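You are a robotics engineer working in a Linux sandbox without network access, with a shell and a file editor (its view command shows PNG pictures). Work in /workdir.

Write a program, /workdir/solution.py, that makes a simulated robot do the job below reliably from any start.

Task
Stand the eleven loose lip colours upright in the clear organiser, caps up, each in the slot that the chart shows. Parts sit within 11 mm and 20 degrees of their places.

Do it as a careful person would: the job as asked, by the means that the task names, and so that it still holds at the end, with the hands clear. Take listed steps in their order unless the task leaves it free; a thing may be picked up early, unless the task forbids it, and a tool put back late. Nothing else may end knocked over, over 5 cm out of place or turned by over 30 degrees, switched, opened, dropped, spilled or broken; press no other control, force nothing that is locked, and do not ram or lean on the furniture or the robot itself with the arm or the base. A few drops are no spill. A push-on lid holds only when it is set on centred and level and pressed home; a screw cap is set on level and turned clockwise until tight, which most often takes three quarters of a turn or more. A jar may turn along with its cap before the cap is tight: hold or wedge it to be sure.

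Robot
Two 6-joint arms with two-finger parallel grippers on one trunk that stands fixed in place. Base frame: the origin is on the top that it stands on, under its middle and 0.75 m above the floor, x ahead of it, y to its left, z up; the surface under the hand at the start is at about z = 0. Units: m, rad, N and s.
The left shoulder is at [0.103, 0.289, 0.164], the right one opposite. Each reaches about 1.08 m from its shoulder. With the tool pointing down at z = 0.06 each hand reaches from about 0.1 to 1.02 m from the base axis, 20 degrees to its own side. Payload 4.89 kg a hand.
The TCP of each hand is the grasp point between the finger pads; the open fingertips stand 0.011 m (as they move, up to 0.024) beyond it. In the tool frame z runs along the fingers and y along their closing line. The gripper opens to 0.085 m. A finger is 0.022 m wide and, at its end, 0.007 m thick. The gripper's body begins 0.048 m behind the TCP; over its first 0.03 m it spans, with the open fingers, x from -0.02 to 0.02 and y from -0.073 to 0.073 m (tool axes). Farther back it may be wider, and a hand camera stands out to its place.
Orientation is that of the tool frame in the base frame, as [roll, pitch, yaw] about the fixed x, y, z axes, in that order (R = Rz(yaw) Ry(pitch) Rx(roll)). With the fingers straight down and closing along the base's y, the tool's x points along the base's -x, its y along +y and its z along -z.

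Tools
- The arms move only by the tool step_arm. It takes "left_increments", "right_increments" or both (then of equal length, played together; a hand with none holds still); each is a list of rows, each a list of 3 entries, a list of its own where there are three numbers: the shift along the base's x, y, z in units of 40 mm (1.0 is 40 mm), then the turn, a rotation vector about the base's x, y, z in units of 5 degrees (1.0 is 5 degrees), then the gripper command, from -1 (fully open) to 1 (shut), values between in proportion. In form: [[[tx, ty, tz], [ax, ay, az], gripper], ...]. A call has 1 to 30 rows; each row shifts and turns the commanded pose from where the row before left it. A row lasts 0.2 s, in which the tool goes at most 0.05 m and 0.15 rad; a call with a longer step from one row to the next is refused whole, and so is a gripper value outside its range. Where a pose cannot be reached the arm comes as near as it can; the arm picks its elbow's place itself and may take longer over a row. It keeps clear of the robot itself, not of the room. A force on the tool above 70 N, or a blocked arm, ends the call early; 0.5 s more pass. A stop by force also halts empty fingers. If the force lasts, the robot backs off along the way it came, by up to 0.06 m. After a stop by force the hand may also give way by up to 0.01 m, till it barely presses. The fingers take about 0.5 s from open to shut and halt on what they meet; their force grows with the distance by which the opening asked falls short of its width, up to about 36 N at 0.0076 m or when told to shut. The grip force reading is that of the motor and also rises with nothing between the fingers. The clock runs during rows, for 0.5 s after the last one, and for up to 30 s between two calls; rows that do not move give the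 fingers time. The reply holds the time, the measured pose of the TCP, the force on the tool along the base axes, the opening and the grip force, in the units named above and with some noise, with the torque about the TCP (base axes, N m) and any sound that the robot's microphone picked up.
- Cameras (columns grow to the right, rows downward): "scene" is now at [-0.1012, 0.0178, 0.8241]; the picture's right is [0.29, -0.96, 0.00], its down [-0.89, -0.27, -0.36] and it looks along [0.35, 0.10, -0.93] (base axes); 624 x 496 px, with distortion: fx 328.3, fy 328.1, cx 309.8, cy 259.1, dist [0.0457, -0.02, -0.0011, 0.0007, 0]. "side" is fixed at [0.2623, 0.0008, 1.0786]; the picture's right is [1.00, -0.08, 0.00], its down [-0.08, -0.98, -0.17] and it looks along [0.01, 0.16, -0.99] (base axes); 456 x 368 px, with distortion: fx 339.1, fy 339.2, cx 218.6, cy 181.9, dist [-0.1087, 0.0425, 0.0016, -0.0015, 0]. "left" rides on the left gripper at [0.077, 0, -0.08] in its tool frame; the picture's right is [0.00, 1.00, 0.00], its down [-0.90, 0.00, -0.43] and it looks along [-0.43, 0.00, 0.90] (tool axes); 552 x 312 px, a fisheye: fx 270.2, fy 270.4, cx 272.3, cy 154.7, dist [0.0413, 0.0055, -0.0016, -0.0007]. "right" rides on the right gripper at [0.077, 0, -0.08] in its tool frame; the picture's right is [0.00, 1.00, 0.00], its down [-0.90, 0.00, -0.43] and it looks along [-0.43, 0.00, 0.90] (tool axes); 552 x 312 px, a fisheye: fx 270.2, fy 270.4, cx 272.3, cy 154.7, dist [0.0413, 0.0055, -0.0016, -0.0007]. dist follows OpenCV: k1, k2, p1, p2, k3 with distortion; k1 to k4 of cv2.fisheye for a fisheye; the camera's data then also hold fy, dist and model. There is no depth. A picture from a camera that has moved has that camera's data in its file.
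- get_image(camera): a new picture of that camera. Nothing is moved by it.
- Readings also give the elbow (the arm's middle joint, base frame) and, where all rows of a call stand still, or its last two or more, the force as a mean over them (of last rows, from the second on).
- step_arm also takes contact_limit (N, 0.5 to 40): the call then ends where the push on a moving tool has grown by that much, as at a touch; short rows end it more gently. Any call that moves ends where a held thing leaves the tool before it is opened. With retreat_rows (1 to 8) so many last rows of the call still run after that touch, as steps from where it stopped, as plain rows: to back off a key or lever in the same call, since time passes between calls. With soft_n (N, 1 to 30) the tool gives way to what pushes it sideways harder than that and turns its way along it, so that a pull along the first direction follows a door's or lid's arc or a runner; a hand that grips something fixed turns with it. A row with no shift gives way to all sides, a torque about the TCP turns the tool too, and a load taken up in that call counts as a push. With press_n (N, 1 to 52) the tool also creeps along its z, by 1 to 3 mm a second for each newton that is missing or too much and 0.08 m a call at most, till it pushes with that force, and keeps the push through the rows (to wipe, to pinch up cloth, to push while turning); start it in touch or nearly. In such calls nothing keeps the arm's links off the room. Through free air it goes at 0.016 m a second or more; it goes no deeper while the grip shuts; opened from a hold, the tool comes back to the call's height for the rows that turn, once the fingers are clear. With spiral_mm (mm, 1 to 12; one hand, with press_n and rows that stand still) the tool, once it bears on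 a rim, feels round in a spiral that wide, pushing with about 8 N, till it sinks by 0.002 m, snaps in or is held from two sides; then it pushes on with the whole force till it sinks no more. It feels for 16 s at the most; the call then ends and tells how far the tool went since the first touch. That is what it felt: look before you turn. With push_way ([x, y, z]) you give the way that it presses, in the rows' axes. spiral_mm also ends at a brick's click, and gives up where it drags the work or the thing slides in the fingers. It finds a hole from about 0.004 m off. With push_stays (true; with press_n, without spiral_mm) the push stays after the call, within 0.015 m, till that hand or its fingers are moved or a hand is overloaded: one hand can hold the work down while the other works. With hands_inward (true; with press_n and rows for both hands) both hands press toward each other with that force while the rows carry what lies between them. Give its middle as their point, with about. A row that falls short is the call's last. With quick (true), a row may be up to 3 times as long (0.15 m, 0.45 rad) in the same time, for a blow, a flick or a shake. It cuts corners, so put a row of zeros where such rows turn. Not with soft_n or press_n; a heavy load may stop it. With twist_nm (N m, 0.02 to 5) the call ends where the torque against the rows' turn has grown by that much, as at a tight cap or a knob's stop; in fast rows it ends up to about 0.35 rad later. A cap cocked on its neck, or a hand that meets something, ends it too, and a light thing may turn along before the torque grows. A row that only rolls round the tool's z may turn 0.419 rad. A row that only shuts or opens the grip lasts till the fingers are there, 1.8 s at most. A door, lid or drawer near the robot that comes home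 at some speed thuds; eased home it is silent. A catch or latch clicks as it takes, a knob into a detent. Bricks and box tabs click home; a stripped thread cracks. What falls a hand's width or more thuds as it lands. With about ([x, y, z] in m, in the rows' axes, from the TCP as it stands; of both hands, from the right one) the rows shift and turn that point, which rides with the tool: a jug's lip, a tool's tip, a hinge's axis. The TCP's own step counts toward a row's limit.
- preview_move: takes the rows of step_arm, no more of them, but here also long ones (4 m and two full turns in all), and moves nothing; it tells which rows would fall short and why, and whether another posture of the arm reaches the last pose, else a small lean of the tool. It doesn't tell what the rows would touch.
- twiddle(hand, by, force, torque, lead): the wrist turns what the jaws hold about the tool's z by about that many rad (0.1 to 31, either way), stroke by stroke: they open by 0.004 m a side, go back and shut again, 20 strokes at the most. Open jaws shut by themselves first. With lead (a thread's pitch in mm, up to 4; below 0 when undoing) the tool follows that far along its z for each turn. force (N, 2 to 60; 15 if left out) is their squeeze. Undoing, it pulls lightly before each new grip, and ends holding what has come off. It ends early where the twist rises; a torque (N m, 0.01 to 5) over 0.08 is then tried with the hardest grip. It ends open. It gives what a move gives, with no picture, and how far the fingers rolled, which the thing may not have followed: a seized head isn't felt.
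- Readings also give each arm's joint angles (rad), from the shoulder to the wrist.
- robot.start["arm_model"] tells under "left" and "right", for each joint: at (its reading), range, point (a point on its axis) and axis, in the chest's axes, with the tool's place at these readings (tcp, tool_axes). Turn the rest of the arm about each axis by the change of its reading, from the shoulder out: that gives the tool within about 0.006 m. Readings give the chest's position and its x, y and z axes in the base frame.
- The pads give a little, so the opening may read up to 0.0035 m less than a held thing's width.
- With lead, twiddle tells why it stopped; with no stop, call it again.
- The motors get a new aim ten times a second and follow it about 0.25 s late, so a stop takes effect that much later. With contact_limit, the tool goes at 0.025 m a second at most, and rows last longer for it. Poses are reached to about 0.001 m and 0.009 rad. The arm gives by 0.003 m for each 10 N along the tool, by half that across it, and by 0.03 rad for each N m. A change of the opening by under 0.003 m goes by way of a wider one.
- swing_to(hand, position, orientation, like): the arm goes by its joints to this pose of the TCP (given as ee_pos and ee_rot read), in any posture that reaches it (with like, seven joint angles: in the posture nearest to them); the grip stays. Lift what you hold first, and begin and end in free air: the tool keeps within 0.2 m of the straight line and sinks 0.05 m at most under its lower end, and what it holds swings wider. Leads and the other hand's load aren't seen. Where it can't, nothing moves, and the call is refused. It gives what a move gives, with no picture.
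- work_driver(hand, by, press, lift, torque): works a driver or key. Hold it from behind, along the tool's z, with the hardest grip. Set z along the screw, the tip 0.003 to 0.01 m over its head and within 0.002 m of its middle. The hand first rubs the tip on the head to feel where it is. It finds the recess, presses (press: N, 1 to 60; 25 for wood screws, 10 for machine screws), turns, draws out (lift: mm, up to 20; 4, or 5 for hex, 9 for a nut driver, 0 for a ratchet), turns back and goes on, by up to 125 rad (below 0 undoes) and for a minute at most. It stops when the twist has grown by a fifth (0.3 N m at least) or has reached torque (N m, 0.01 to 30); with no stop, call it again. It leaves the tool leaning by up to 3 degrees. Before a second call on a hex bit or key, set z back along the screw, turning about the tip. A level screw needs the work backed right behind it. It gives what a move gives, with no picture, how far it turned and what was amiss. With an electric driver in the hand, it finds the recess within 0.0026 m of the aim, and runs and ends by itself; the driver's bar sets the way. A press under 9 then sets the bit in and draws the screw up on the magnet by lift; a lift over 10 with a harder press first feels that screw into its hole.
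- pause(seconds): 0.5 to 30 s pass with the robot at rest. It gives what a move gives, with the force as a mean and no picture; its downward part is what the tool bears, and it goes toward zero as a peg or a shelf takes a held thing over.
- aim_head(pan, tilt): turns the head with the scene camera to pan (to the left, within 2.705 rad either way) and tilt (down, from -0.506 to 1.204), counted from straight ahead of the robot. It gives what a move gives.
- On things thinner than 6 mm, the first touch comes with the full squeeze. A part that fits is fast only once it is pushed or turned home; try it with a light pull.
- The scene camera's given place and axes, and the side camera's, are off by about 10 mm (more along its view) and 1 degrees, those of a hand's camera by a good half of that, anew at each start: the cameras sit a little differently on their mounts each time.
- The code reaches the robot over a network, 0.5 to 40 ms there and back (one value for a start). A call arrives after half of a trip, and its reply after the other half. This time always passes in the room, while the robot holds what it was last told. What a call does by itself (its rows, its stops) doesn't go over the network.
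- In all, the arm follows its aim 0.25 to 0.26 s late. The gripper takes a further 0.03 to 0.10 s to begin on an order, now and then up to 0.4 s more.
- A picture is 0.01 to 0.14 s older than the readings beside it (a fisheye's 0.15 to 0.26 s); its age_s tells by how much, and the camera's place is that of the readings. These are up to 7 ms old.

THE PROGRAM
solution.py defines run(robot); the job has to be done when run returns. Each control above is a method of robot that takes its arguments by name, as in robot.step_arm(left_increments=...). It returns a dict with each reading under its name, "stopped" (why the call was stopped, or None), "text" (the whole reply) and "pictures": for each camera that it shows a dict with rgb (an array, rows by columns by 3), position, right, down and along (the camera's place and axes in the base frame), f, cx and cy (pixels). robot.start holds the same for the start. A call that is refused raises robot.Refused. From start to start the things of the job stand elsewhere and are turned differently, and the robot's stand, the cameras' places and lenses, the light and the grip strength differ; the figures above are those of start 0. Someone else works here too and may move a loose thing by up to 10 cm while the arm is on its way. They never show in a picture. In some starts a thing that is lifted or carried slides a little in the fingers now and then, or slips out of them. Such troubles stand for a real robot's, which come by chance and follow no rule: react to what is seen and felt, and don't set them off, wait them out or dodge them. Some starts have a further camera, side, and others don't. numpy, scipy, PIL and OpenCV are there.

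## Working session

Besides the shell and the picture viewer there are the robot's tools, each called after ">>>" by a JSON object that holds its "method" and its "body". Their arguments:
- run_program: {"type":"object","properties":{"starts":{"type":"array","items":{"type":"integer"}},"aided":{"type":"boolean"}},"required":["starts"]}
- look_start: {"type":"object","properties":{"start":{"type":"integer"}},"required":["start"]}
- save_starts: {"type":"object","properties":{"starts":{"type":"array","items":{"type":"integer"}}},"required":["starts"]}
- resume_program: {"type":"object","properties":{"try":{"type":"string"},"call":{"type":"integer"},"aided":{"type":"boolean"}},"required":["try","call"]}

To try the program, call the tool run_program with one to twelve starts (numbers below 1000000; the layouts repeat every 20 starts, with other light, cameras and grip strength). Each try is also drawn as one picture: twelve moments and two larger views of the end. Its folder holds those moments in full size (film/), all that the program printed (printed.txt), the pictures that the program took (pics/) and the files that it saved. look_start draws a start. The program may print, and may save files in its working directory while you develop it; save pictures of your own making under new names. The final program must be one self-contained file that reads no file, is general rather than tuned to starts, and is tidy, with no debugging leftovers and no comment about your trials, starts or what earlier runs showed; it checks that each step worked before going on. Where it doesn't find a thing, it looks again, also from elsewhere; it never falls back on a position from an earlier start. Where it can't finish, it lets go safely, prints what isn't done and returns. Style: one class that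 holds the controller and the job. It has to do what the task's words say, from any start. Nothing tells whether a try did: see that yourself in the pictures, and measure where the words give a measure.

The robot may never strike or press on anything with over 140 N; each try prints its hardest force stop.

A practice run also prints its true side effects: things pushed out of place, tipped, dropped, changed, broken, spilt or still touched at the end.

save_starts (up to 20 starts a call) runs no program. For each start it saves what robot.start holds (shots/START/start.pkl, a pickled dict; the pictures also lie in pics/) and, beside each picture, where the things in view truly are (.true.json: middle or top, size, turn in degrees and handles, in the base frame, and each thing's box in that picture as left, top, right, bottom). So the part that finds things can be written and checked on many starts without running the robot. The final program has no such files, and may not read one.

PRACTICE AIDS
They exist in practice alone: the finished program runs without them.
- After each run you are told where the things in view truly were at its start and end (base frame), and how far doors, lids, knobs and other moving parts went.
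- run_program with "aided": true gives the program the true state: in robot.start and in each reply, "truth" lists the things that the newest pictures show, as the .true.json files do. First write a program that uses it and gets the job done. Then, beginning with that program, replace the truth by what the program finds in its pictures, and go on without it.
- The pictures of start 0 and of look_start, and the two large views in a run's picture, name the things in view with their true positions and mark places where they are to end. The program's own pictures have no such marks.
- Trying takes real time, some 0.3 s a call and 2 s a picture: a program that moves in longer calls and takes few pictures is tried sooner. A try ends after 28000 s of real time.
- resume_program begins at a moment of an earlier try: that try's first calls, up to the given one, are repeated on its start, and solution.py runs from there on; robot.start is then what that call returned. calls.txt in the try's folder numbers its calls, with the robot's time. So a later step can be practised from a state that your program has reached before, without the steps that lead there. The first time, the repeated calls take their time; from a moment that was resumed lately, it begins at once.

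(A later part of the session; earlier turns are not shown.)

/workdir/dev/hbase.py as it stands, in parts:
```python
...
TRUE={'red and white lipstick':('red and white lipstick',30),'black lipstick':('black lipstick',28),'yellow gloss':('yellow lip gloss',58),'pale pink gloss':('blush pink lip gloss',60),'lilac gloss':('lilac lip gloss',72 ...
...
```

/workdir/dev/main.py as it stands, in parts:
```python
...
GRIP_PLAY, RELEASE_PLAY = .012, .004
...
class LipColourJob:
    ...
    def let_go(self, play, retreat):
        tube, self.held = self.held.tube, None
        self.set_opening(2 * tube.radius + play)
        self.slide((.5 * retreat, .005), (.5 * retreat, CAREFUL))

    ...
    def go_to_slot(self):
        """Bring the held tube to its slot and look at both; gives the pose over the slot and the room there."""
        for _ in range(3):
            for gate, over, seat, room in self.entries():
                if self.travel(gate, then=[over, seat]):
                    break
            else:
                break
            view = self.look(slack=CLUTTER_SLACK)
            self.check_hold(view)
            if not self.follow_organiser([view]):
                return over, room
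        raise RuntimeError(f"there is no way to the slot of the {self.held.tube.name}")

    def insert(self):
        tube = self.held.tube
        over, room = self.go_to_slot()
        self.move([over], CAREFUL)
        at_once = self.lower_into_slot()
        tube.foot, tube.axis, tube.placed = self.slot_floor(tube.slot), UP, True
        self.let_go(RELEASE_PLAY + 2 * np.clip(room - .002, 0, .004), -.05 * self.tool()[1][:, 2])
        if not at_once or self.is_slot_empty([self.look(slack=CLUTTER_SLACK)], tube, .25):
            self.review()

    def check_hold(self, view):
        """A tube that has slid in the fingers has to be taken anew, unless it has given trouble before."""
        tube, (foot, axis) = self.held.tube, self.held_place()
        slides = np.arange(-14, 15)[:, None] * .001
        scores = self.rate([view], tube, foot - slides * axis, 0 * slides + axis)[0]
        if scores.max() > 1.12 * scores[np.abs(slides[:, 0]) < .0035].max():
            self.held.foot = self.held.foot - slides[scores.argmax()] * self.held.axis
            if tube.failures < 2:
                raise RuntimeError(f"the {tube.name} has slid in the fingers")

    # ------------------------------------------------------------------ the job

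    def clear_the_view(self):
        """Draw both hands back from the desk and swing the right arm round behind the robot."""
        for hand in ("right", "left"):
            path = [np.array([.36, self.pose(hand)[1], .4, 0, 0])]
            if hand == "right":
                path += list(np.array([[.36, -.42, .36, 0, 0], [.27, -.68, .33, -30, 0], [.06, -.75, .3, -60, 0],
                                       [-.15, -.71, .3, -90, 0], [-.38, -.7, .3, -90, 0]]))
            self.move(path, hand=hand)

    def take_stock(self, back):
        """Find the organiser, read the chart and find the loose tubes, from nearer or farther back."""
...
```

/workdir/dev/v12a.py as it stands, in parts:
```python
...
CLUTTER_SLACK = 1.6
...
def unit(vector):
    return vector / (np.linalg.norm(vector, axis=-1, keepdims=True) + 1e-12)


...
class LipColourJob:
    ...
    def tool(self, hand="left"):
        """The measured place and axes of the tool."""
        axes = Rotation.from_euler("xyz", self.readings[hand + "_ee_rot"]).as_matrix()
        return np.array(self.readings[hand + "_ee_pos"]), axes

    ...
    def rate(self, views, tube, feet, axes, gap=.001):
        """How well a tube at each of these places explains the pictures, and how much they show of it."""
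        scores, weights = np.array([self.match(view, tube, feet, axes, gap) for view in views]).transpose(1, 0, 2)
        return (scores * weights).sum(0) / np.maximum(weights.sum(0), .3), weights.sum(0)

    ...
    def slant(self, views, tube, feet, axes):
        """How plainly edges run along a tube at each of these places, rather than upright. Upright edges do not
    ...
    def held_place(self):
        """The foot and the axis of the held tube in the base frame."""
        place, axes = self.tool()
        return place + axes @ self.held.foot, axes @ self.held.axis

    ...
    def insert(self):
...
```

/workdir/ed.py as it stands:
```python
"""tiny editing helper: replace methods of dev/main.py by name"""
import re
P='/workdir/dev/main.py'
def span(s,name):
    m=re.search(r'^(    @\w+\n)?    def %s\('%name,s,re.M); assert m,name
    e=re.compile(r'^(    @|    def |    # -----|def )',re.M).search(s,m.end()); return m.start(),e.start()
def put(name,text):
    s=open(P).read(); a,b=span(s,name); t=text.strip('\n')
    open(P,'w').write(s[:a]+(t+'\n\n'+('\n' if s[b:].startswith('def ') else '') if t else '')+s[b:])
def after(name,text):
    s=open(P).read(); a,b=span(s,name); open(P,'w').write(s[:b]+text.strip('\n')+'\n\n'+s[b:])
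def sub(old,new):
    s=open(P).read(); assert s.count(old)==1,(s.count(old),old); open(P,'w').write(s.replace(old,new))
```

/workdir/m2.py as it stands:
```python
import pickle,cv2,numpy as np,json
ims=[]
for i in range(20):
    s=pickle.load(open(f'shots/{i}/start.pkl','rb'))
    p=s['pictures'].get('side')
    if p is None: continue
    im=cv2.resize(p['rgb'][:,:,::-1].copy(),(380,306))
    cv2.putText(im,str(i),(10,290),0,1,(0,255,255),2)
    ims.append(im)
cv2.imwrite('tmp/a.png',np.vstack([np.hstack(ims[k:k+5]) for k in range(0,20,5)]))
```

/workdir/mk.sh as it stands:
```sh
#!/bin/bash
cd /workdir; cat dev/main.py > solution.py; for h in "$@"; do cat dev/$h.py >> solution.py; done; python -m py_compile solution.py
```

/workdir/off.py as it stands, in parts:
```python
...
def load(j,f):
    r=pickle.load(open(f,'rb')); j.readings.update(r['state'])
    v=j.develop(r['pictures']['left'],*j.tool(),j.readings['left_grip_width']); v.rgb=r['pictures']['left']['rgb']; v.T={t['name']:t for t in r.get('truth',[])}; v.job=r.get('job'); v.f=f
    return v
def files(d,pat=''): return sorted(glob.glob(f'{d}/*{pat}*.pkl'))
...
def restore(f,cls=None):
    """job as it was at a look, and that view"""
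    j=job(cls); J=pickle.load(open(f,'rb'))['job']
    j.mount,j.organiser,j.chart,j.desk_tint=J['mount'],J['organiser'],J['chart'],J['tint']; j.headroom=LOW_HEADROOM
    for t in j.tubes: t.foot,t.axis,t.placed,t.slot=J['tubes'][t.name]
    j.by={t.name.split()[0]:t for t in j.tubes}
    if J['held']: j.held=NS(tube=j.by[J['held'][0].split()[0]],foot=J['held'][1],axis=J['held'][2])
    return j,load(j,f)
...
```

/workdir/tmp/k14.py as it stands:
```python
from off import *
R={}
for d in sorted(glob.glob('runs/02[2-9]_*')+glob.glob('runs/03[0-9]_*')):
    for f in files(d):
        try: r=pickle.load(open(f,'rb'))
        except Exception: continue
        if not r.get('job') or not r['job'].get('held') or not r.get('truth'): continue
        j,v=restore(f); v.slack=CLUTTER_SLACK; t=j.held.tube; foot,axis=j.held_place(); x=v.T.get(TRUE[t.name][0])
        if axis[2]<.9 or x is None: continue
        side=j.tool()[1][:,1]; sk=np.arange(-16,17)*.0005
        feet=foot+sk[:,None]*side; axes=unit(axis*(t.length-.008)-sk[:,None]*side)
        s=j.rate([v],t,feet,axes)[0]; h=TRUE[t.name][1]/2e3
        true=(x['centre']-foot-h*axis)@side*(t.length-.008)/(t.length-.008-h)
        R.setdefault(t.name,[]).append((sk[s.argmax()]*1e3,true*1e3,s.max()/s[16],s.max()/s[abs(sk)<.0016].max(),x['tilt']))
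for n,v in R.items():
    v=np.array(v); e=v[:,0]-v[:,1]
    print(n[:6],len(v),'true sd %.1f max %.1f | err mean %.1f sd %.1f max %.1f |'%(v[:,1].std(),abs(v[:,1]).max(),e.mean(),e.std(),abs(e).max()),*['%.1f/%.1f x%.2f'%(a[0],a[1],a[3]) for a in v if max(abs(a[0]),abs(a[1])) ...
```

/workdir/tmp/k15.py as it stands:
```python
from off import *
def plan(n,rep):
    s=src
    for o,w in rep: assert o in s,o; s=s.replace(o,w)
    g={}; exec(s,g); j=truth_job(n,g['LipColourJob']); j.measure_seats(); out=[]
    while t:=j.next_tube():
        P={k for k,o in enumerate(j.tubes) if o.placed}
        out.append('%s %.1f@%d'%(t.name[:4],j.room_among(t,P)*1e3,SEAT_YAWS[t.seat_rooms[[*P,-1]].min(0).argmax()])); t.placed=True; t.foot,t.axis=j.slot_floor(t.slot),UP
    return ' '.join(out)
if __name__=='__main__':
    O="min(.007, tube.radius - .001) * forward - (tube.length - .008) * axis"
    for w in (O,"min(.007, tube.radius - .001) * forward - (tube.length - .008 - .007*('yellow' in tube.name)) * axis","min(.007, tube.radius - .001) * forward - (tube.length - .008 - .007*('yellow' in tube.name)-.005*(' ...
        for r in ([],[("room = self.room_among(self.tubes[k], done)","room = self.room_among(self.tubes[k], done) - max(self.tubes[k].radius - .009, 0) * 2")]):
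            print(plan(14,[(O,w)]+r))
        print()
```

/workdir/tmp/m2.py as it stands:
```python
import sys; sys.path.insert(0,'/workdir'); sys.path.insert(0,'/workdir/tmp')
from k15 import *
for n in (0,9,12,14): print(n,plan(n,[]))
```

```bash
cd /workdir && SRC=dev/v12a.py python tmp/m2.py | head -1; cat > tmp/m3.py <<'EOF'
import sys; sys.path.insert(0,'/workdir/tmp')
from k15 import *
import itertools
Y='(22, 83, 49, 68'; P='(18, 80, 50, 67'
for y,p in ((68,72),(68,69),(70,69),(66,66)):
    print(y,p,plan(14,[(Y,'(22, 83, 49, %d'%y),(P,'(18, 80, 50, %d'%p)]))
EOF
python tmp/m3.py; sed -n '/yellow/,$p' runs/037_start154/log.txt | grep -v "look\|preview" | head -60
```

```text
0 red  27.7@0 rose 11.0@0 blac 24.1@0 mauv 3.6@-35 cora 3.1@-35 pale 4.1@45 yell 3.0@45 grey 2.2@35 cher 9.3@-20 nude 8.6@-15 lila 1.5@40
68 72 red  25.0@0 rose 11.0@0 mauv 3.6@-35 yell 14.0@-5 pale 5.8@-65 blac 11.1@-80 grey 2.2@35 cher 9.3@-20 cora 2.2@-30 nude 8.6@-15 lila 1.5@40
68 69 red  25.0@0 rose 11.0@0 mauv 3.6@-35 yell 14.0@-5 pale 5.8@-65 blac 11.1@-80 grey 2.2@35 cher 9.3@-20 cora 2.2@-30 nude 8.6@-15 lila 1.5@40
70 69 red  25.0@0 rose 11.0@0 mauv 3.6@-35 yell 14.0@-5 pale 5.8@-65 blac 11.1@-80 grey 2.2@35 cher 9.3@-20 cora 2.2@-30 nude 8.6@-15 lila 1.5@40
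66 66 red  25.0@0 rose 11.0@0 mauv 3.6@-35 yell 14.0@-5 pale 5.9@-65 blac 11.1@-80 grey 2.2@35 cher 9.3@-20 cora 2.2@-30 nude 8.6@-15 lila 1.5@40
  40   61.3  109     yellow gloss (0, 2) [0.9 1.5 0. ]
  40   61.3  109     pale pink gloss (0, 1) [ 1.4 -0.9  0. ]
  40   61.3  109     lilac gloss (1, 5) [ 2.  -0.5  1. ]
  40   61.3  109     grey gloss (1, 4) [-1.1  0.7  0.5]
  40   61.3  109     rose gloss (1, 3) [-0.   0.3 -0.5]
  40   61.3  109     mauve gloss (1, 2) [ 0.9  1.6 -0.5]
  40   61.3  109     coral gloss (1, 1) [ 0.6 -1.4  0. ]
  40   61.3  109     nude gloss (1, 0) [ 0.5 -0.  -0.5]
  40   61.3  109     cherry gloss (0, 4) [ 1.3  0.5 -0.5]
  49   79.1  124 inspect red and white lipstick (array([0.271, 0.099, 0.   ]), array([0., 0., 1.])) true [-17, 262, 15] t0 err [0.8, 1.7, 0.0]
  49   79.1  124 take red and white lipstick 10
  54   84.5  129   took True [0.253, 0.099, 0.074, 0.091, 45.206] w 0.0204
  58   90.3  138   hold true [-28, -67, 49] t2 err [2.0, 0.8, -0.1]
   stop 61 [0.2836, -0.2243, 0.0905] [0.2, 0.5, -0.5] stopped in row 7 (left hand): the force on the tool changed by as much as was asked; the commanded pose now li []
   stop 64 [0.2834, -0.2243, 0.077] [0.0, 0.1, -0.8] stopped in row 5 (left hand): the force on the tool changed by as much as was asked; the commanded pose now li []
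   stop 65 [0.2833, -0.2243, 0.077] [0.1, -0.7, 1.1] stopped in row 3 (left hand): the force on the tool changed by as much as was asked; the commanded pose now li []
  65  100.4  153   lowered [0.283, -0.224, 0.077, -19.973, 45.378] foot off [ 0.1 -0.  -0.1] axis [-0.003  0.001  1.   ] F [0.1, -0.7, 1.1]
  69  104.6  158   placed red and white lipstick true [12, -67, 18] t0 err [1.5, 1.4, 0.0]
  73  109.0  164 inspect rose gloss (array([0.216, 0.112, 0.006]), array([-1.  , -0.09,  0.  ])) true [-106, 275, 7] t90 err [0.3, -1.5, -0.5]
  73  109.0  164 take rose gloss 0
  73  109.0  164   took False [0.184, 0.111, 0.107, 1.008, -0.115] w 0.0251
  73  109.0  164 take rose gloss 95
  78  114.1  168   took True [0.169, 0.106, 0.026, 5.477, -0.115] w 0.0131
   stop 82 [0.3109, 0.0248, 0.0258] [0.1, -0.1, 0.7] stopped in row 5 (left hand): the force on the tool changed by as much as was asked; the commanded pose now li []
  84  124.6  179   laid [0.311, 0.025, 0.056, -104.713, -0.0]
  89  133.2  186 inspect rose gloss (array([ 0.299, -0.022,  0.006]), array([0.24, 0.97, 0.  ])) true [19, 178, 7] t90 err [1.2, -1.4, -0.5]
  89  133.2  186 take rose gloss 1
  94  138.1  189   took True [0.323, 0.072, 0.026, 75.894, -45.034] w 0.0130
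  96  139.1  192   gripped true [20, 177, 7] t90 err [0.9, -0.6, -0.5]
 100  146.4  201   hold true [-3, -12, 84] t1 err [0.4, -1.2, -1.0]
   stop 105 [0.3061, -0.1785, 0.1044] [-0.8, -0.1, 1.0] stopped in row 5 (left hand): the force on the tool changed by as much as was asked; the commanded pose now li []
   stop 106 [0.3068, -0.1786, 0.1044] [0.0, 0.1, 0.8] stopped in row 3 (left hand): the force on the tool changed by as much as was asked; the commanded pose now li []
 106  155.8  211   lowered [0.307, -0.179, 0.104, -0.32, 45.206] foot off [ 0.5  0.  -1.1] axis [-0.004 -0.007  1.   ] F [0.0, 0.1, 0.8]
 110  159.8  217   placed rose gloss true [39, -11, 43] t0 err [-0.3, -1.9, 0.0]
 118  167.4  226 inspect black lipstick (array([ 0.259, -0.053,  0.   ]), array([0., 0., 1.])) true [-29, 112, 14] t0 err [0.9, -0.2, 0.0]
 118  167.4  226 take black lipstick 16
 123  175.0  232   took True [0.244, -0.043, 0.07, -30.401, 44.691] w 0.0200
 127  177.7  239   hold true [-31, 63, 50] t2 err [1.1, 1.3, -0.2]
   stop 136 [0.2819, -0.0914, 0.0732] [0.0, 0.4, 0.7] stopped in row 4 (left hand): the force on the tool changed by as much as was asked; the commanded pose now li []
   stop 137 [0.2811, -0.0916, 0.0731] [0.0, -0.6, 1.2] stopped in row 3 (left hand): the force on the tool changed by as much as was asked; the commanded pose now li []
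 137  189.2  256   lowered [0.281, -0.092, 0.073, -25.13, 44.691] foot off [-0.9  0.7 -0.2] axis [-0.001 -0.003  1.   ] F [0.0, -0.6, 1.2]
 141  193.2  260   placed black lipstick true [10, 65, 17] t0 err [1.7, 0.2, 0.0]
 145  197.0  266 inspect mauve gloss (array([0.219, 0.041, 0.008]), array([-0.99, -0.12,  0.  ])) true [-105, 202, 8] t90 err [0.9, -0.5, -0.5]
 145  197.0  266 take mauve gloss 0
 145  197.0  266   took False [0.182, 0.036, 0.11, 4.79, 0.115] w 0.0276
 145  197.0  266 take mauve gloss 85
 150  202.1  270   took True [0.169, 0.035, 0.025, 6.909, -0.115] w 0.0156
   stop 154 [0.3118, 0.0241, 0.0249] [0.0, -1.6, -0.1] stopped in row 5 (left hand): the force on the tool changed by as much as was asked; the commanded pose now li []
 156  212.7  282   laid [0.311, 0.024, 0.055, -104.885, -0.0]
 161  221.3  290 inspect mauve gloss (array([ 0.298, -0.026,  0.008]), array([0.26, 0.97, 0.  ])) true [21, 176, 8] t90 err [0.0, -1.4, -0.5]
 161  221.3  290 take mauve gloss 1
 166  225.7  293   took True [0.324, 0.072, 0.028, 75.206, -45.092] w 0.0152
   stop 168 [0.2887, 0.0345, 0.0972] [0.9, -0.8, -0.2] stopped in row 9 (left hand): the held thing left the tool; the commanded pose is now the measured one []
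 169  229.1  296 TROUBLE the mauve gloss left the fingers
 169  229.1  296 search ['mauve gloss']
 173  232.8  300   found mauve gloss  true [14, 195, 8] t90 err [0.9, -1.2, -0.5]
 177  238.8  307 inspect mauve gloss (array([ 0.285, -0.002,  0.008]), array([0.49, 0.87, 0.  ])) true [14, 195, 8] t90 err [1.3, -0.3, -0.5]
 177  238.8  307 take mauve gloss 0
 177  238.8  307   took False [0.301, 0.025, 0.108, -118.923, 0.115] w 0.0268
 177  238.8  307 take mauve gloss 94
```

```bash
cd /workdir && (SRC=dev/v12a.py python tmp/k14.py > tmp/k14.txt 2>&1 & SRC=dev/v12a.py python tmp/k16.py > tmp/k16.txt 2>&1; wait); cut -c1-330 tmp/k14.txt; cut -c1-400 tmp/k16.txt
```

```text
red an 43 true sd 50.5 max 335.1 | err mean -7.9 sd 50.8 max 337.1 | -2.0/335.1 x1.01 2.5/-1.5 x1.01 -1.5/-2.7 x1.00 2.5/0.4 x1.03 4.0/1.4 x1.14 -4.0/-0.8 x1.09 4.5/0.9 x1.06 5.0/2.1 x1.02 -5.5/-3.9 x1.31 -3.0/-0.5 x1.11 3.0/1.9 x1.03 -3.0/0.2 x1.07 -2.5/-0.8 x1.07
rose g 42 true sd 1.1 max 2.6 | err mean -0.2 sd 1.3 max 3.1 | -2.5/-0.7 x1.08 1.5/2.5 x1.00 -2.5/-0.5 x1.02 -3.0/0.1 x1.07 2.5/1.0 x1.05 3.0/1.9 x1.02 -3.0/-2.0 x1.02 -3.0/-0.6 x1.10 -0.5/-2.6 x1.00 3.0/1.9 x1.02
black  43 true sd 1.0 max 2.5 | err mean 0.3 sd 0.9 max 1.6 | -2.5/-0.9 x1.01 2.5/2.1 x1.06 -3.0/-1.4 x1.01 -1.0/-2.3 x1.00 -3.0/-2.5 x1.01
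mauve  43 true sd 1.1 max 2.7 | err mean -0.5 sd 1.7 max 6.7 | -6.0/-2.7 x1.03 3.0/1.4 x1.05 -3.5/-1.5 x1.08 -7.5/-0.8 x1.09 3.0/0.8 x1.06 -3.0/-2.3 x1.07 -3.0/-0.1 x1.02 2.5/-0.1 x1.06 -2.5/-1.6 x1.04 -5.0/-2.4 x1.10 3.0/0.6 x1.04 -2.5/-1.7 x1.04 -2.5/-1.3 x1.03 -2.5/0.3 x1.03 -2.5/-2.2 x1.02
yellow 43 true sd 1.7 max 5.2 | err mean 0.2 sd 1.5 max 4.8 | -3.5/-5.2 x1.04 3.0/-1.8 x1.07 -3.0/-2.3 x1.06 3.0/0.4 x1.04 -3.0/-1.3 x1.06 2.5/0.9 x1.00 -3.0/0.6 x1.02 -3.5/-0.8 x1.03 1.5/2.4 x1.00 0.0/-2.4 x1.00 -3.0/-3.3 x1.02 -3.0/-2.3 x1.02 4.5/4.9 x1.34
grey g 47 true sd 0.8 max 1.8 | err mean -0.6 sd 0.9 max 3.1 | -2.5/-1.8 x1.03 -2.5/-0.7 x1.01 -2.5/-1.4 x1.02
coral  35 true sd 1.1 max 3.1 | err mean -0.1 sd 1.4 max 3.1 | 4.0/1.3 x1.05 3.0/0.9 x1.03 -5.5/-3.1 x1.22 -2.5/-0.8 x1.01 2.5/1.7 x1.01 -3.5/-1.7 x1.01
pale p 46 true sd 1.2 max 2.8 | err mean -0.0 sd 1.6 max 4.1 | -1.0/2.2 x1.00 3.5/1.9 x1.05 2.5/-0.2 x1.01 2.5/2.5 x1.00 3.0/-0.0 x1.06 3.0/0.9 x1.01 1.5/2.3 x1.00 3.0/1.5 x1.04 3.5/1.0 x1.10 2.5/1.8 x1.01 3.0/2.4 x1.00 0.0/2.8 x1.00
nude g 39 true sd 0.9 max 2.4 | err mean -0.6 sd 0.9 max 2.2 | -3.0/-2.4 x1.01 -2.5/-0.6 x1.02 -2.5/-1.8 x1.04
cherry 40 true sd 0.8 max 2.5 | err mean -0.7 sd 1.3 max 4.2 | -2.5/-1.0 x1.04 -2.5/-0.4 x1.03 -3.0/-0.4 x1.09 -3.5/0.7 x1.11 -3.0/-0.7 x1.06 -3.0/-1.6 x1.04 -3.0/-1.0 x1.03 -3.0/-2.5 x1.05 -3.5/-0.9 x1.09
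lilac  37 true sd 1.0 max 2.6 | err mean -0.1 sd 0.8 max 2.9 | 1.5/2.6 x1.00 -3.5/-0.6 x1.07
red an 42 rms [5.  4.6 3.6 1.9] max [ 8.8 10.2 13.5  3.3] | 0.7(t0)/-7.5,2.7 s0.01; -2.7(t2)/-6.5,-2.0 s0.01; 1.4(t1)/8.0,-1.7 s0.01; 0.9(t1)/7.0,-1.0 s0.01; 0.9(t1)/-5.5,-1.5 s0.04; 0.4(t1)/8.0,2.7 s0.01; 1.0(t0)/5.5,-1.5 s0.01; -0.5(t1)/-5.0,-2.5 s0.02; 1.4(t1)/7.5,-1.3 s0.01; 0.3(t0)/-6.5,-0.7 s0.02; -1.8(t1)/-10.0,0.2 s0.01; -0.4(t0)/-3.0,-2.0 s0.01; 0.9(t1)/-5.5,-1.2 s0.02; 2.1(t1)/5.5,-1.2 s
rose g 42 rms [4.3 2.1 1.1 1. ] max [8.9 6.3 2.9 2.1] | 0.5(t1)/4.0,-0.2 s0.02; 0.4(t0)/3.0,-0.5 s0.01; 0.6(t1)/3.0,0.3 s0.01; -0.8(t1)/-7.0,0.7 s0.03; 2.5(t2)/5.5,1.5 s0.05; -0.9(t0)/4.0,-1.5 s0.01; -0.1(t1)/3.0,0.3 s0.01; 1.8(t0)/-6.5,1.5 s0.02; 1.1(t0)/4.0,1.7 s0.00; 1.9(t1)/-7.0,0.7 s0.05; -0.5(t0)/4.0,-1.2 s0.01; 2.1(t1)/-6.0,0.2 s0.03; -1.4(t1)/-5.5,-1.8 s0.05; 0.1(t1)/-7.0,-2.0 s0.04; -0.3(
black  43 rms [1.6 0.8 1.  0.8] max [4.1 1.6 3.4 1.8] | 2.1(t3)/3.0,2.2 s0.02; -1.4(t2)/-3.0,-1.0 s0.06; -0.6(t0)/3.5,0.5 s0.00; -1.0(t1)/-3.0,-1.0 s0.00; -0.8(t1)/-3.5,-0.5 s0.01; -1.6(t1)/-4.0,-1.5 s0.04; -1.0(t1)/-3.5,0.0 s0.03; -1.1(t1)/-3.0,0.2 s0.02; -2.1(t2)/-4.5,-1.0 s0.04;
mauve  43 rms [2.2 1.2 2.5 1.4] max [5.2 5.1 6.8 3.6] | -1.6(t1)/3.5,-1.2 s0.02; -1.3(t1)/-4.5,-2.0 s0.01; 0.4(t0)/3.0,-1.0 s0.01; -0.9(t0)/-4.5,-1.7 s0.00; -0.3(t0)/3.0,-0.5 s0.00; -1.3(t1)/-5.5,-1.7 s0.02; 0.2(t0)/-4.0,-1.5 s0.00; -0.6(t1)/-4.0,-0.7 s0.00; -2.2(t1)/3.0,-3.7 s0.00;
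yellow 43 rms [1.5 0.8 3.5 1.3] max [ 4.8  2.  10.6  3.7] | -2.0(t1)/-5.5,-1.0 s0.01; -5.2(t4)/-8.0,-2.8 s0.06; 0.4(t17)/3.0,-0.3 s0.03; -1.7(t2)/-6.5,-1.0 s0.03; -2.0(t1)/-5.0,-4.7 s0.01; -2.2(t2)/-3.5,-0.2 s0.03; -3.3(t3)/-2.0,-3.5 s0.04; -2.3(t2)/-5.5,-3.2 s0.05; 4.9(t4)/4.0,3.2 s0.07;
grey g 47 rms [1.9 1.7 2.4 0.9] max [8.2 5.1 4.5 2.6] | 1.0(t1)/3.0,2.2 s0.01; -0.2(t0)/3.0,-0.2 s0.01; -0.7(t1)/7.5,-0.5 s0.00; 0.6(t0)/4.0,2.0 s0.01; -0.2(t0)/-3.0,-1.0 s0.01; 1.3(t1)/3.5,0.5 s0.01; 0.9(t1)/3.0,1.7 s0.02;
coral  35 rms [1.1 1.  2.4 1.7] max [2.8 2.1 6.8 5.3] | 0.9(t1)/3.0,1.2 s0.01; -3.1(t2)/-2.0,-5.5 s0.00; -1.6(t1)/-4.0,-2.5 s0.02;
pale p 46 rms [0.8 0.8 4.5 1.7] max [2.  1.9 7.3 3.2] | 1.0(t1)/3.0,1.8 s0.00;
nude g 39 rms [1.2 1.2 0.9 0.8] max [3.6 3.1 2.2 1.7] | -2.4(t1)/-3.0,-3.5 s0.02;
cherry 40 rms [1.4 0.8 1.5 1.3] max [3.6 1.9 2.9 3.2] | 0.2(t1)/3.5,-1.2 s0.01; -0.4(t1)/-4.0,-1.0 s0.02; -1.1(t1)/-3.0,-1.5 s0.01; -1.0(t0)/-3.5,-2.0 s0.03; -0.8(t0)/-3.0,-2.0 s0.01; -2.5(t2)/-3.0,-2.7 s0.03;
lilac  37 rms [1.4 1.1 1.6 0.6] max [3.5 2.  2.9 1.2] | -1.4(t1)/-3.5,-1.0 s0.01; 2.6(t2)/3.5,2.5 s0.01; 0.8(t1)/3.0,1.2 s0.01; -1.2(t1)/-4.5,-0.5 s0.01;
```

```bash
cd /workdir && cat > tmp/m4.py <<'EOF'
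from off import *
R=[]
for d in sorted(glob.glob('runs/02[2-9]_*')+glob.glob('runs/03[0-7]_*')):
    for f in files(d):
        try: r=pickle.load(open(f,'rb'))
        except Exception: continue
        if not r.get('job') or not r['job'].get('held') or not r.get('truth'): continue
        j,v=restore(f); v.slack=CLUTTER_SLACK; t=j.held.tube; foot,axis=j.held_place(); x=v.T.get(TRUE[t.name][0])
        if axis[2]<.9 or x is None: continue
        side=j.tool()[1][:,1]; sk=np.arange(-16,17)*.0005; L=t.length-.008; h=TRUE[t.name][1]/2e3
        true=(x['centre']-foot-h*axis)@side*L/(L-h)
        if abs(true)>.03: continue
        feet=foot+sk[:,None]*side; axes=unit(axis*L-sk[:,None]*side)
        a=sk[j.rate([v],t,feet,axes)[0].argmax()]; b=sk[j.slant([v],t,foot+t.length/2*(axis-axes),axes).argmax()]
        R.append((t.name[:5],true*1e3,a*1e3,b*1e3,x['tilt']))
pickle.dump(R,open('tmp/m4.pk','wb'))
print(len(R))
for n,t,a,b,tl in R:
    m=min(abs(a),abs(b))*(a*b>0)
    if m>2.4 or abs(t)>2.9: print(n,'true %.1f a %.1f b %.1f tilt %d m %.1f'%(t,a,b,tl,m))
EOF
SRC=dev/v12a.py python tmp/m4.py
```

```text
457
yello true -5.2 a -3.5 b -5.5 tilt 4 m 3.5
red a true -1.5 a 2.5 b 3.5 tilt 1 m 2.5
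yello true -2.3 a -3.0 b -3.5 tilt 2 m 3.0
nude  true -2.4 a -3.0 b -2.5 tilt 1 m 2.5
pale  true 2.5 a 2.5 b 2.5 tilt 2 m 2.5
mauve true -2.3 a -3.0 b -3.0 tilt 1 m 3.0
coral true -3.1 a -5.5 b -1.0 tilt 2 m 1.0
red a true -0.8 a -4.0 b -3.5 tilt 1 m 3.5
rose  true 0.1 a -3.0 b -3.5 tilt 1 m 3.0
pale  true 2.4 a 3.0 b 2.5 tilt 2 m 2.5
cherr true -1.6 a -3.0 b -2.5 tilt 1 m 2.5
mauve true -1.3 a -2.5 b -2.5 tilt 1 m 2.5
rose  true -0.6 a -3.0 b -3.0 tilt 1 m 3.0
red a true -3.9 a -5.5 b -3.5 tilt 4 m 3.5
red a true -0.5 a -3.0 b -8.0 tilt 1 m 3.0
yello true -3.3 a -3.0 b -4.5 tilt 3 m 3.0
red a true 0.2 a -3.0 b -2.5 tilt 0 m 2.5
coral true -1.7 a -3.5 b -3.0 tilt 1 m 3.0
cherr true -2.5 a -3.0 b -3.0 tilt 2 m 3.0
yello true 4.9 a 4.5 b 5.0 tilt 4 m 4.5
red a true -0.8 a -2.5 b -3.5 tilt 1 m 2.5
```

```bash
cd /workdir && cat > tmp/m5.py <<'EOF'
from ed import *
put('check_hold','''
    def check_hold(self, view):
        """A tube that has slid or swung in the fingers has to be taken anew, unless it has given trouble before."""
        tube, (foot, axis) = self.held.tube, self.held_place()
        slides = np.arange(-14, 15)[:, None] * .001
        scores = self.rate([view], tube, foot - slides * axis, 0 * slides + axis)[0]
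        slid = scores.max() > 1.12 * scores[np.abs(slides[:, 0]) < .0035].max()
        if slid:
            self.held.foot = self.held.foot - slides[scores.argmax()] * self.held.axis
        if tube.failures < 2 and (slid or self.hangs_askew(view)):
            raise RuntimeError(f"the {tube.name} has {'slid' if slid else 'swung'} in the fingers")

    def hangs_askew(self, view):
        """Whether both its tones and its edges show the held tube's foot swung out to the side of one finger."""
        tube, (foot, axis) = self.held.tube, self.held_place()
        swings = np.arange(-16, 17) * .0005
        feet = foot + swings[:, None] * self.tool()[1][:, 1]
        axes = unit(foot + tube.hold_height * axis - feet)
        by_tones = swings[self.rate([view], tube, feet, axes)[0].argmax()]
        by_edges = swings[self.slant([view], tube, foot + tube.length / 2 * (axis - axes), axes).argmax()]
        return by_tones * by_edges > 0 and min(abs(by_tones), abs(by_edges)) > .0032
''')
sub("self.let_go(RELEASE_PLAY + 2 * np.clip(room - .002, 0, .004), ","self.let_go(RELEASE_PLAY + np.clip(room - .003, 0, .008), ")
EOF
python tmp/m5.py && ./mk.sh hbase hrun
```

```text
(no output)
```

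>>> {"method": "run_program", "body": {"starts": [149,152,154,47,58,3], "aided": true}}

```text
start 149: the program ran to its end; ended at 642 s after 483 calls; force stops 0; side effects: none; picture: runs/038_start149/film.png
truly, at the start (base frame, m): slim nude lip gloss middle [0.237, -0.17, 0.007], turned -92.0 degrees; coral lip gloss middle [0.228, -0.266, 0.007], turned -79.0 degrees; spare mauve lip gloss middle [0.226, 0.036, 0.008], turned -93.0 degrees; rose lip gloss middle [0.232, 0.111, 0.007], turned -90.0 degrees; grey lip gloss middle [0.249, -0.024, 0.008], turned -98.0 degrees; lilac lip gloss middle [0.248, -0.326, 0.008], turned -88.0 degrees; black lipstick middle [0.27, -0.068, 0.014], turned 134.0 degrees; blush pink lip gloss middle [0.287, -0.217, 0.009], turned -79.0 degrees; yellow lip gloss middle [0.22, 0.164, 0.011], turned -91.0 degrees; spare cherry lip gloss middle [0.259, -0.13, 0.008], turned -101.0 degrees; red and white lipstick middle [0.326, 0.151, 0.015], turned 48.0 degrees; pink rosette lip gloss wand middle [0.427, -0.174, 0.102], turned -90.0 degrees; brick-red lip gloss wand middle [0.428, -0.23, 0.095], turned -90.0 degrees; dark teal lip gloss wand middle [0.427, -0.147, 0.103], turned -90.0 degrees; lilac highlighter pen cap middle [0.57, 0.215, 0.123], turned -58.0 degrees; white and lime pen button middle [0.614, 0.263, 0.166], slid to -0.0 (shut 0.0, open 0.005)
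truly, at the end (base frame, m): slim nude lip gloss middle [0.375, -0.099, 0.05], turned 74.0 degrees; coral lip gloss middle [0.375, -0.127, 0.042], turned 55.0 degrees; spare mauve lip gloss middle [0.374, -0.152, 0.045], turned 58.0 degrees; rose lip gloss middle [0.375, -0.178, 0.043], turned -44.0 degrees; grey lip gloss middle [0.376, -0.203, 0.03], turned 126.0 degrees; lilac lip gloss middle [0.378, -0.23, 0.044], turned 131.0 degrees; black lipstick middle [0.348, -0.099, 0.017], turned 89.0 degrees; blush pink lip gloss middle [0.35, -0.125, 0.033], turned 20.0 degrees; yellow lip gloss middle [0.35, -0.153, 0.032], turned 87.0 degrees; spare cherry lip gloss middle [0.348, -0.205, 0.04], turned 72.0 degrees; red and white lipstick middle [0.351, -0.231, 0.018], turned 13.0 degrees; slim nude lip gloss wand middle [0.375, -0.099, 0.079], turned 74.0 degrees; beige square lip gloss wand middle [0.427, -0.101, 0.103], turned -90.0 degrees; plum lip gloss wand middle [0.427, -0.122, 0.103], turned -90.0 degrees; square dusty pink lip gloss wand middle [0.401, -0.101, 0.079], turned -90.0 degrees; dark teal lip gloss wand middle [0.428, -0.147, 0.103], turned -90.0 degrees
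truly, parts that move: white and lime pen button slides from 0 (shut) to 5 (open) mm: -0 at the start, -0 to -0 on the way, -0 at the end; grey-blue click pen button slides from 0 (shut) to 5 (open) mm: -0 at the start, -0 to -0 on the way, -0 at the end
All eleven stand in their slots.
troubles 1 clock 641.7 real 775

start 152: the program ran to its end; ended at 660 s after 493 calls; force stops 0; side effects: none; picture: runs/038_start152/film.png
truly, at the start (base frame, m): slim nude lip gloss middle [0.269, -0.112, 0.007], turned -90.0 degrees; coral lip gloss middle [0.24, -0.209, 0.007], turned -94.0 degrees; spare mauve lip gloss middle [0.254, 0.072, 0.008], turned -92.0 degrees; rose lip gloss middle [0.242, 0.154, 0.007], turned -99.0 degrees; grey lip gloss middle [0.285, 0.024, 0.008], turned -100.0 degrees; lilac lip gloss middle [0.238, -0.252, 0.008], turned -78.0 degrees; black lipstick middle [0.281, -0.024, 0.014], turned -29.0 degrees; blush pink lip gloss middle [0.245, -0.148, 0.009], turned -90.0 degrees; yellow lip gloss middle [0.222, 0.224, 0.011], turned -76.0 degrees; spare cherry lip gloss middle [0.255, -0.071, 0.008], turned -85.0 degrees; red and white lipstick middle [0.315, 0.201, 0.015], turned 179.0 degrees; grey-blue click pen button middle [0.598, 0.327, 0.168], slid to -0.0 (shut 0.0, open 0.005); white and lime pen button middle [0.614, 0.313, 0.166], slid to -0.0 (shut 0.0, open 0.005); mint pen cap middle [0.566, 0.321, 0.13], turned -59.0 degrees; gold pen cap middle [0.618, 0.296, 0.148], turned -59.0 degrees; short black pen cap middle [0.581, 0.325, 0.123], turned -58.0 degrees
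truly, at the end (base frame, m): slim nude lip gloss middle [0.375, -0.049, 0.05], turned 74.0 degrees; coral lip gloss middle [0.373, -0.076, 0.042], turned 61.0 degrees; spare mauve lip gloss middle [0.375, -0.102, 0.045], turned 88.0 degrees; rose lip gloss middle [0.375, -0.128, 0.043], turned 89.0 degrees; grey lip gloss middle [0.376, -0.155, 0.03], turned 125.0 degrees; lilac lip gloss middle [0.376, -0.18, 0.044], turned 130.0 degrees; black lipstick middle [0.346, -0.051, 0.017], turned -94.0 degrees; blush pink lip gloss middle [0.35, -0.076, 0.033], turned 24.0 degrees; yellow lip gloss middle [0.348, -0.104, 0.032], turned 93.0 degrees; spare cherry lip gloss middle [0.316, -0.142, 0.021], turned 44.0 degrees; red and white lipstick middle [0.351, -0.18, 0.018], turned 129.0 degrees; slim nude lip gloss wand middle [0.375, -0.049, 0.079], turned 74.0 degrees; beige square lip gloss wand middle [0.426, -0.05, 0.103], turned -90.0 degrees; plum lip gloss wand middle [0.426, -0.072, 0.103], turned -90.0 degrees; square dusty pink lip gloss wand middle [0.4, -0.051, 0.079], turned -90.0 degrees; dark teal lip gloss wand middle [0.427, -0.097, 0.103], turned -90.0 degrees
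truly, parts that move: grey-blue click pen button slides from 0 (shut) to 5 (open) mm: -0 at the start, -0 to -0 on the way, -0 at the end; white and lime pen button slides from 0 (shut) to 5 (open) mm: -0 at the start, -0 to -0 on the way, -0 at the end
All eleven stand in their slots.
troubles 0 clock 660.5 real 811

start 154: the program ran to its end; ended at 694 s after 517 calls; force stops 0; side effects: none; picture: runs/038_start154/film.png
truly, at the start (base frame, m): slim nude lip gloss middle [0.19, -0.171, 0.007], turned -93.0 degrees; coral lip gloss middle [0.22, -0.251, 0.007], turned -89.0 degrees; spare mauve lip gloss middle [0.182, 0.037, 0.008], turned -84.0 degrees; rose lip gloss middle [0.181, 0.11, 0.007], turned -88.0 degrees; grey lip gloss middle [0.219, -0.008, 0.008], turned -82.0 degrees; lilac lip gloss middle [0.173, -0.322, 0.008], turned -107.0 degrees; black lipstick middle [0.258, -0.053, 0.014], turned 77.0 degrees; blush pink lip gloss middle [0.178, -0.209, 0.009], turned -95.0 degrees; yellow lip gloss middle [0.171, 0.182, 0.011], turned -84.0 degrees; spare cherry lip gloss middle [0.218, -0.116, 0.008], turned -88.0 degrees; red and white lipstick middle [0.27, 0.097, 0.015], turned -16.0 degrees; pink rosette lip gloss wand middle [0.377, -0.174, 0.102], turned -90.0 degrees; dark teal lip gloss wand middle [0.377, -0.147, 0.103], turned -90.0 degrees; plum lip gloss wand middle [0.377, -0.122, 0.103], turned -90.0 degrees; grey-blue click pen button middle [0.548, 0.277, 0.168], slid to -0.0 (shut 0.0, open 0.005); white and lime pen button middle [0.564, 0.263, 0.166], slid to -0.0 (shut 0.0, open 0.005)
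truly, at the end (base frame, m): slim nude lip gloss middle [0.325, -0.098, 0.05], turned 73.0 degrees; coral lip gloss middle [0.325, -0.125, 0.042], turned 60.0 degrees; spare mauve lip gloss middle [0.327, -0.152, 0.045], turned 90.0 degrees; rose lip gloss middle [0.324, -0.177, 0.043], turned 130.0 degrees; grey lip gloss middle [0.326, -0.204, 0.03], turned 124.0 degrees; lilac lip gloss middle [0.327, -0.229, 0.044], turned 110.0 degrees; black lipstick middle [0.298, -0.098, 0.017], turned 27.0 degrees; blush pink lip gloss middle [0.298, -0.127, 0.033], turned 25.0 degrees; yellow lip gloss middle [0.298, -0.152, 0.032], turned 146.0 degrees; spare cherry lip gloss middle [0.3, -0.203, 0.04], turned 68.0 degrees; red and white lipstick middle [0.298, -0.231, 0.018], turned -36.0 degrees; slim nude lip gloss wand middle [0.325, -0.098, 0.079], turned 73.0 degrees; beige square lip gloss wand middle [0.377, -0.101, 0.103], turned -91.0 degrees; plum lip gloss wand middle [0.377, -0.123, 0.103], turned -91.0 degrees; square dusty pink lip gloss wand middle [0.351, -0.101, 0.079], turned -91.0 degrees; dark teal lip gloss wand middle [0.377, -0.148, 0.103], turned -91.0 degrees
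truly, parts that move: grey-blue click pen button slides from 0 (shut) to 5 (open) mm: -0 at the start, -0 to -0 on the way, -0 at the end; white and lime pen button slides from 0 (shut) to 5 (open) mm: -0 at the start, -0 to -0 on the way, -0 at the end
All eleven stand in their slots.
troubles 2 clock 693.7 real 837

start 47: the program ran to its end; ended at 743 s after 563 calls; force stops 0; side effects: none; picture: runs/038_start47/film.png
truly, at the start (base frame, m): slim nude lip gloss middle [0.251, -0.102, 0.007], turned -94.0 degrees; coral lip gloss middle [0.237, -0.206, 0.007], turned -94.0 degrees; spare mauve lip gloss middle [0.238, 0.093, 0.008], turned -97.0 degrees; rose lip gloss middle [0.239, 0.167, 0.007], turned -117.0 degrees; grey lip gloss middle [0.233, 0.026, 0.008], turned -80.0 degrees; lilac lip gloss middle [0.27, -0.248, 0.008], turned -89.0 degrees; black lipstick middle [0.288, -0.008, 0.014], turned 6.0 degrees; blush pink lip gloss middle [0.284, -0.162, 0.009], turned -98.0 degrees; yellow lip gloss middle [0.234, 0.233, 0.011], turned -88.0 degrees; spare cherry lip gloss middle [0.258, -0.064, 0.008], turned -87.0 degrees; red and white lipstick middle [0.414, 0.187, 0.015], turned -95.0 degrees; grey-blue click pen button middle [0.598, 0.327, 0.168], slid to -0.0 (shut 0.0, open 0.005); white and lime pen button middle [0.614, 0.313, 0.166], slid to -0.0 (shut 0.0, open 0.005); gold pen cap middle [0.618, 0.296, 0.148], turned -59.0 degrees; black gel pen cap middle [0.615, 0.28, 0.138], turned -59.0 degrees; mint pen cap middle [0.566, 0.321, 0.13], turned -59.0 degrees
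truly, at the end (base frame, m): slim nude lip gloss middle [0.374, -0.051, 0.05], turned 77.0 degrees; coral lip gloss middle [0.374, -0.078, 0.042], turned 56.0 degrees; spare mauve lip gloss middle [0.375, -0.101, 0.045], turned 146.0 degrees; rose lip gloss middle [0.373, -0.127, 0.043], turned 88.0 degrees; grey lip gloss middle [0.375, -0.154, 0.03], turned 126.0 degrees; lilac lip gloss middle [0.377, -0.181, 0.044], turned 129.0 degrees; black lipstick middle [0.349, -0.049, 0.017], turned -59.0 degrees; blush pink lip gloss middle [0.349, -0.074, 0.033], turned 24.0 degrees; yellow lip gloss middle [0.349, -0.104, 0.032], turned 86.0 degrees; spare cherry lip gloss middle [0.349, -0.156, 0.04], turned 71.0 degrees; red and white lipstick middle [0.35, -0.181, 0.018], turned -129.0 degrees; slim nude lip gloss wand middle [0.374, -0.051, 0.079], turned 77.0 degrees; beige square lip gloss wand middle [0.426, -0.051, 0.103], turned -90.0 degrees; plum lip gloss wand middle [0.427, -0.072, 0.103], turned -90.0 degrees; square dusty pink lip gloss wand middle [0.4, -0.051, 0.079], turned -90.0 degrees; dark teal lip gloss wand middle [0.427, -0.097, 0.103], turned -90.0 degrees
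truly, parts that move: grey-blue click pen button slides from 0 (shut) to 5 (open) mm: -0 at the start, -0 to -0 on the way, -0 at the end; white and lime pen button slides from 0 (shut) to 5 (open) mm: -0 at the start, -0 to -0 on the way, -0 at the end
All eleven stand in their slots.
troubles 3 clock 743.1 real 915

start 58: the program ran to its end; ended at 660 s after 490 calls; force stops 0; side effects: none; picture: runs/038_start58/film.png
truly, at the start (base frame, m): slim nude lip gloss middle [0.24, -0.118, 0.007], turned -88.0 degrees; coral lip gloss middle [0.233, -0.21, 0.007], turned -89.0 degrees; spare mauve lip gloss middle [0.237, 0.084, 0.008], turned -99.0 degrees; rose lip gloss middle [0.226, 0.171, 0.007], turned -104.0 degrees; grey lip gloss middle [0.304, 0.038, 0.008], turned -77.0 degrees; lilac lip gloss middle [0.261, -0.247, 0.008], turned -88.0 degrees; black lipstick middle [0.295, -0.024, 0.014], turned -29.0 degrees; blush pink lip gloss middle [0.241, -0.159, 0.009], turned -99.0 degrees; yellow lip gloss middle [0.23, 0.22, 0.011], turned -89.0 degrees; spare cherry lip gloss middle [0.274, -0.074, 0.008], turned -92.0 degrees; red and white lipstick middle [0.406, 0.231, 0.015], turned -122.0 degrees; grey-blue click pen button middle [0.598, 0.327, 0.168], slid to -0.0 (shut 0.0, open 0.005); white and lime pen button middle [0.614, 0.313, 0.166], slid to -0.0 (shut 0.0, open 0.005); mint pen cap middle [0.566, 0.321, 0.13], turned -59.0 degrees; gold pen cap middle [0.618, 0.296, 0.148], turned -59.0 degrees; short black pen cap middle [0.581, 0.325, 0.123], turned -58.0 degrees
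truly, at the end (base frame, m): slim nude lip gloss middle [0.374, -0.049, 0.05], turned 76.0 degrees; coral lip gloss middle [0.374, -0.076, 0.042], turned 62.0 degrees; spare mauve lip gloss middle [0.374, -0.101, 0.045], turned 57.0 degrees; rose lip gloss middle [0.375, -0.129, 0.043], turned 89.0 degrees; grey lip gloss middle [0.375, -0.155, 0.03], turned 125.0 degrees; lilac lip gloss middle [0.376, -0.179, 0.044], turned 130.0 degrees; black lipstick middle [0.348, -0.051, 0.017], turned -94.0 degrees; blush pink lip gloss middle [0.348, -0.076, 0.033], turned 26.0 degrees; yellow lip gloss middle [0.348, -0.103, 0.032], turned 86.0 degrees; spare cherry lip gloss middle [0.349, -0.154, 0.04], turned 72.0 degrees; red and white lipstick middle [0.35, -0.181, 0.018], turned -173.0 degrees; slim nude lip gloss wand middle [0.374, -0.049, 0.079], turned 76.0 degrees; beige square lip gloss wand middle [0.426, -0.05, 0.103], turned -90.0 degrees; plum lip gloss wand middle [0.427, -0.072, 0.103], turned -90.0 degrees; square dusty pink lip gloss wand middle [0.401, -0.051, 0.079], turned -90.0 degrees; dark teal lip gloss wand middle [0.427, -0.097, 0.103], turned -90.0 degrees
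truly, parts that move: grey-blue click pen button slides from 0 (shut) to 5 (open) mm: -0 at the start, -0 to -0 on the way, -0 at the end; white and lime pen button slides from 0 (shut) to 5 (open) mm: -0 at the start, -0 to -0 on the way, -0 at the end
All eleven stand in their slots.
troubles 0 clock 660.3 real 837

start 3: the program ran to its end; ended at 655 s after 490 calls; force stops 0; side effects: none; picture: runs/038_start3/film.png
truly, at the start (base frame, m): slim nude lip gloss middle [0.195, -0.116, 0.007], turned -90.0 degrees; coral lip gloss middle [0.214, -0.21, 0.007], turned -92.0 degrees; spare mauve lip gloss middle [0.195, 0.076, 0.008], turned -90.0 degrees; rose lip gloss middle [0.185, 0.172, 0.007], turned -91.0 degrees; grey lip gloss middle [0.228, 0.038, 0.008], turned -93.0 degrees; lilac lip gloss middle [0.186, -0.245, 0.008], turned -88.0 degrees; black lipstick middle [0.127, -0.024, 0.014], turned -34.0 degrees; blush pink lip gloss middle [0.173, -0.162, 0.009], turned -94.0 degrees; yellow lip gloss middle [0.188, 0.238, 0.011], turned -94.0 degrees; spare cherry lip gloss middle [0.228, -0.076, 0.008], turned -108.0 degrees; red and white lipstick middle [0.27, 0.16, 0.015], turned 95.0 degrees; grey-blue click pen button middle [0.548, 0.327, 0.168], slid to -0.0 (shut 0.0, open 0.005); white and lime pen button middle [0.564, 0.313, 0.166], slid to -0.0 (shut 0.0, open 0.005); green-capped pen cap middle [0.502, 0.292, 0.123], turned -59.0 degrees; mint pen cap middle [0.516, 0.321, 0.13], turned -59.0 degrees; gold pen cap middle [0.568, 0.296, 0.148], turned -59.0 degrees
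truly, at the end (base frame, m): slim nude lip gloss middle [0.324, -0.049, 0.05], turned 76.0 degrees; coral lip gloss middle [0.323, -0.076, 0.042], turned 58.0 degrees; spare mauve lip gloss middle [0.323, -0.103, 0.045], turned 57.0 degrees; rose lip gloss middle [0.324, -0.129, 0.043], turned 80.0 degrees; grey lip gloss middle [0.326, -0.154, 0.03], turned 125.0 degrees; lilac lip gloss middle [0.327, -0.179, 0.044], turned 131.0 degrees; black lipstick middle [0.298, -0.051, 0.017], turned -53.0 degrees; blush pink lip gloss middle [0.298, -0.075, 0.033], turned 26.0 degrees; yellow lip gloss middle [0.298, -0.104, 0.032], turned 74.0 degrees; spare cherry lip gloss middle [0.299, -0.155, 0.04], turned 71.0 degrees; red and white lipstick middle [0.299, -0.181, 0.018], turned 60.0 degrees; slim nude lip gloss wand middle [0.324, -0.049, 0.079], turned 76.0 degrees; beige square lip gloss wand middle [0.376, -0.051, 0.103], turned -90.0 degrees; plum lip gloss wand middle [0.376, -0.073, 0.103], turned -90.0 degrees; square dusty pink lip gloss wand middle [0.35, -0.051, 0.079], turned -90.0 degrees; dark teal lip gloss wand middle [0.376, -0.098, 0.103], turned -90.0 degrees
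truly, parts that move: grey-blue click pen button slides from 0 (shut) to 5 (open) mm: -0 at the start, -0 to -0 on the way, -0 at the end; white and lime pen button slides from 0 (shut) to 5 (open) mm: -0 at the start, -0 to -0 on the way, -0 at the end
All eleven stand in their slots.
troubles 0 clock 655.4 real 815
```

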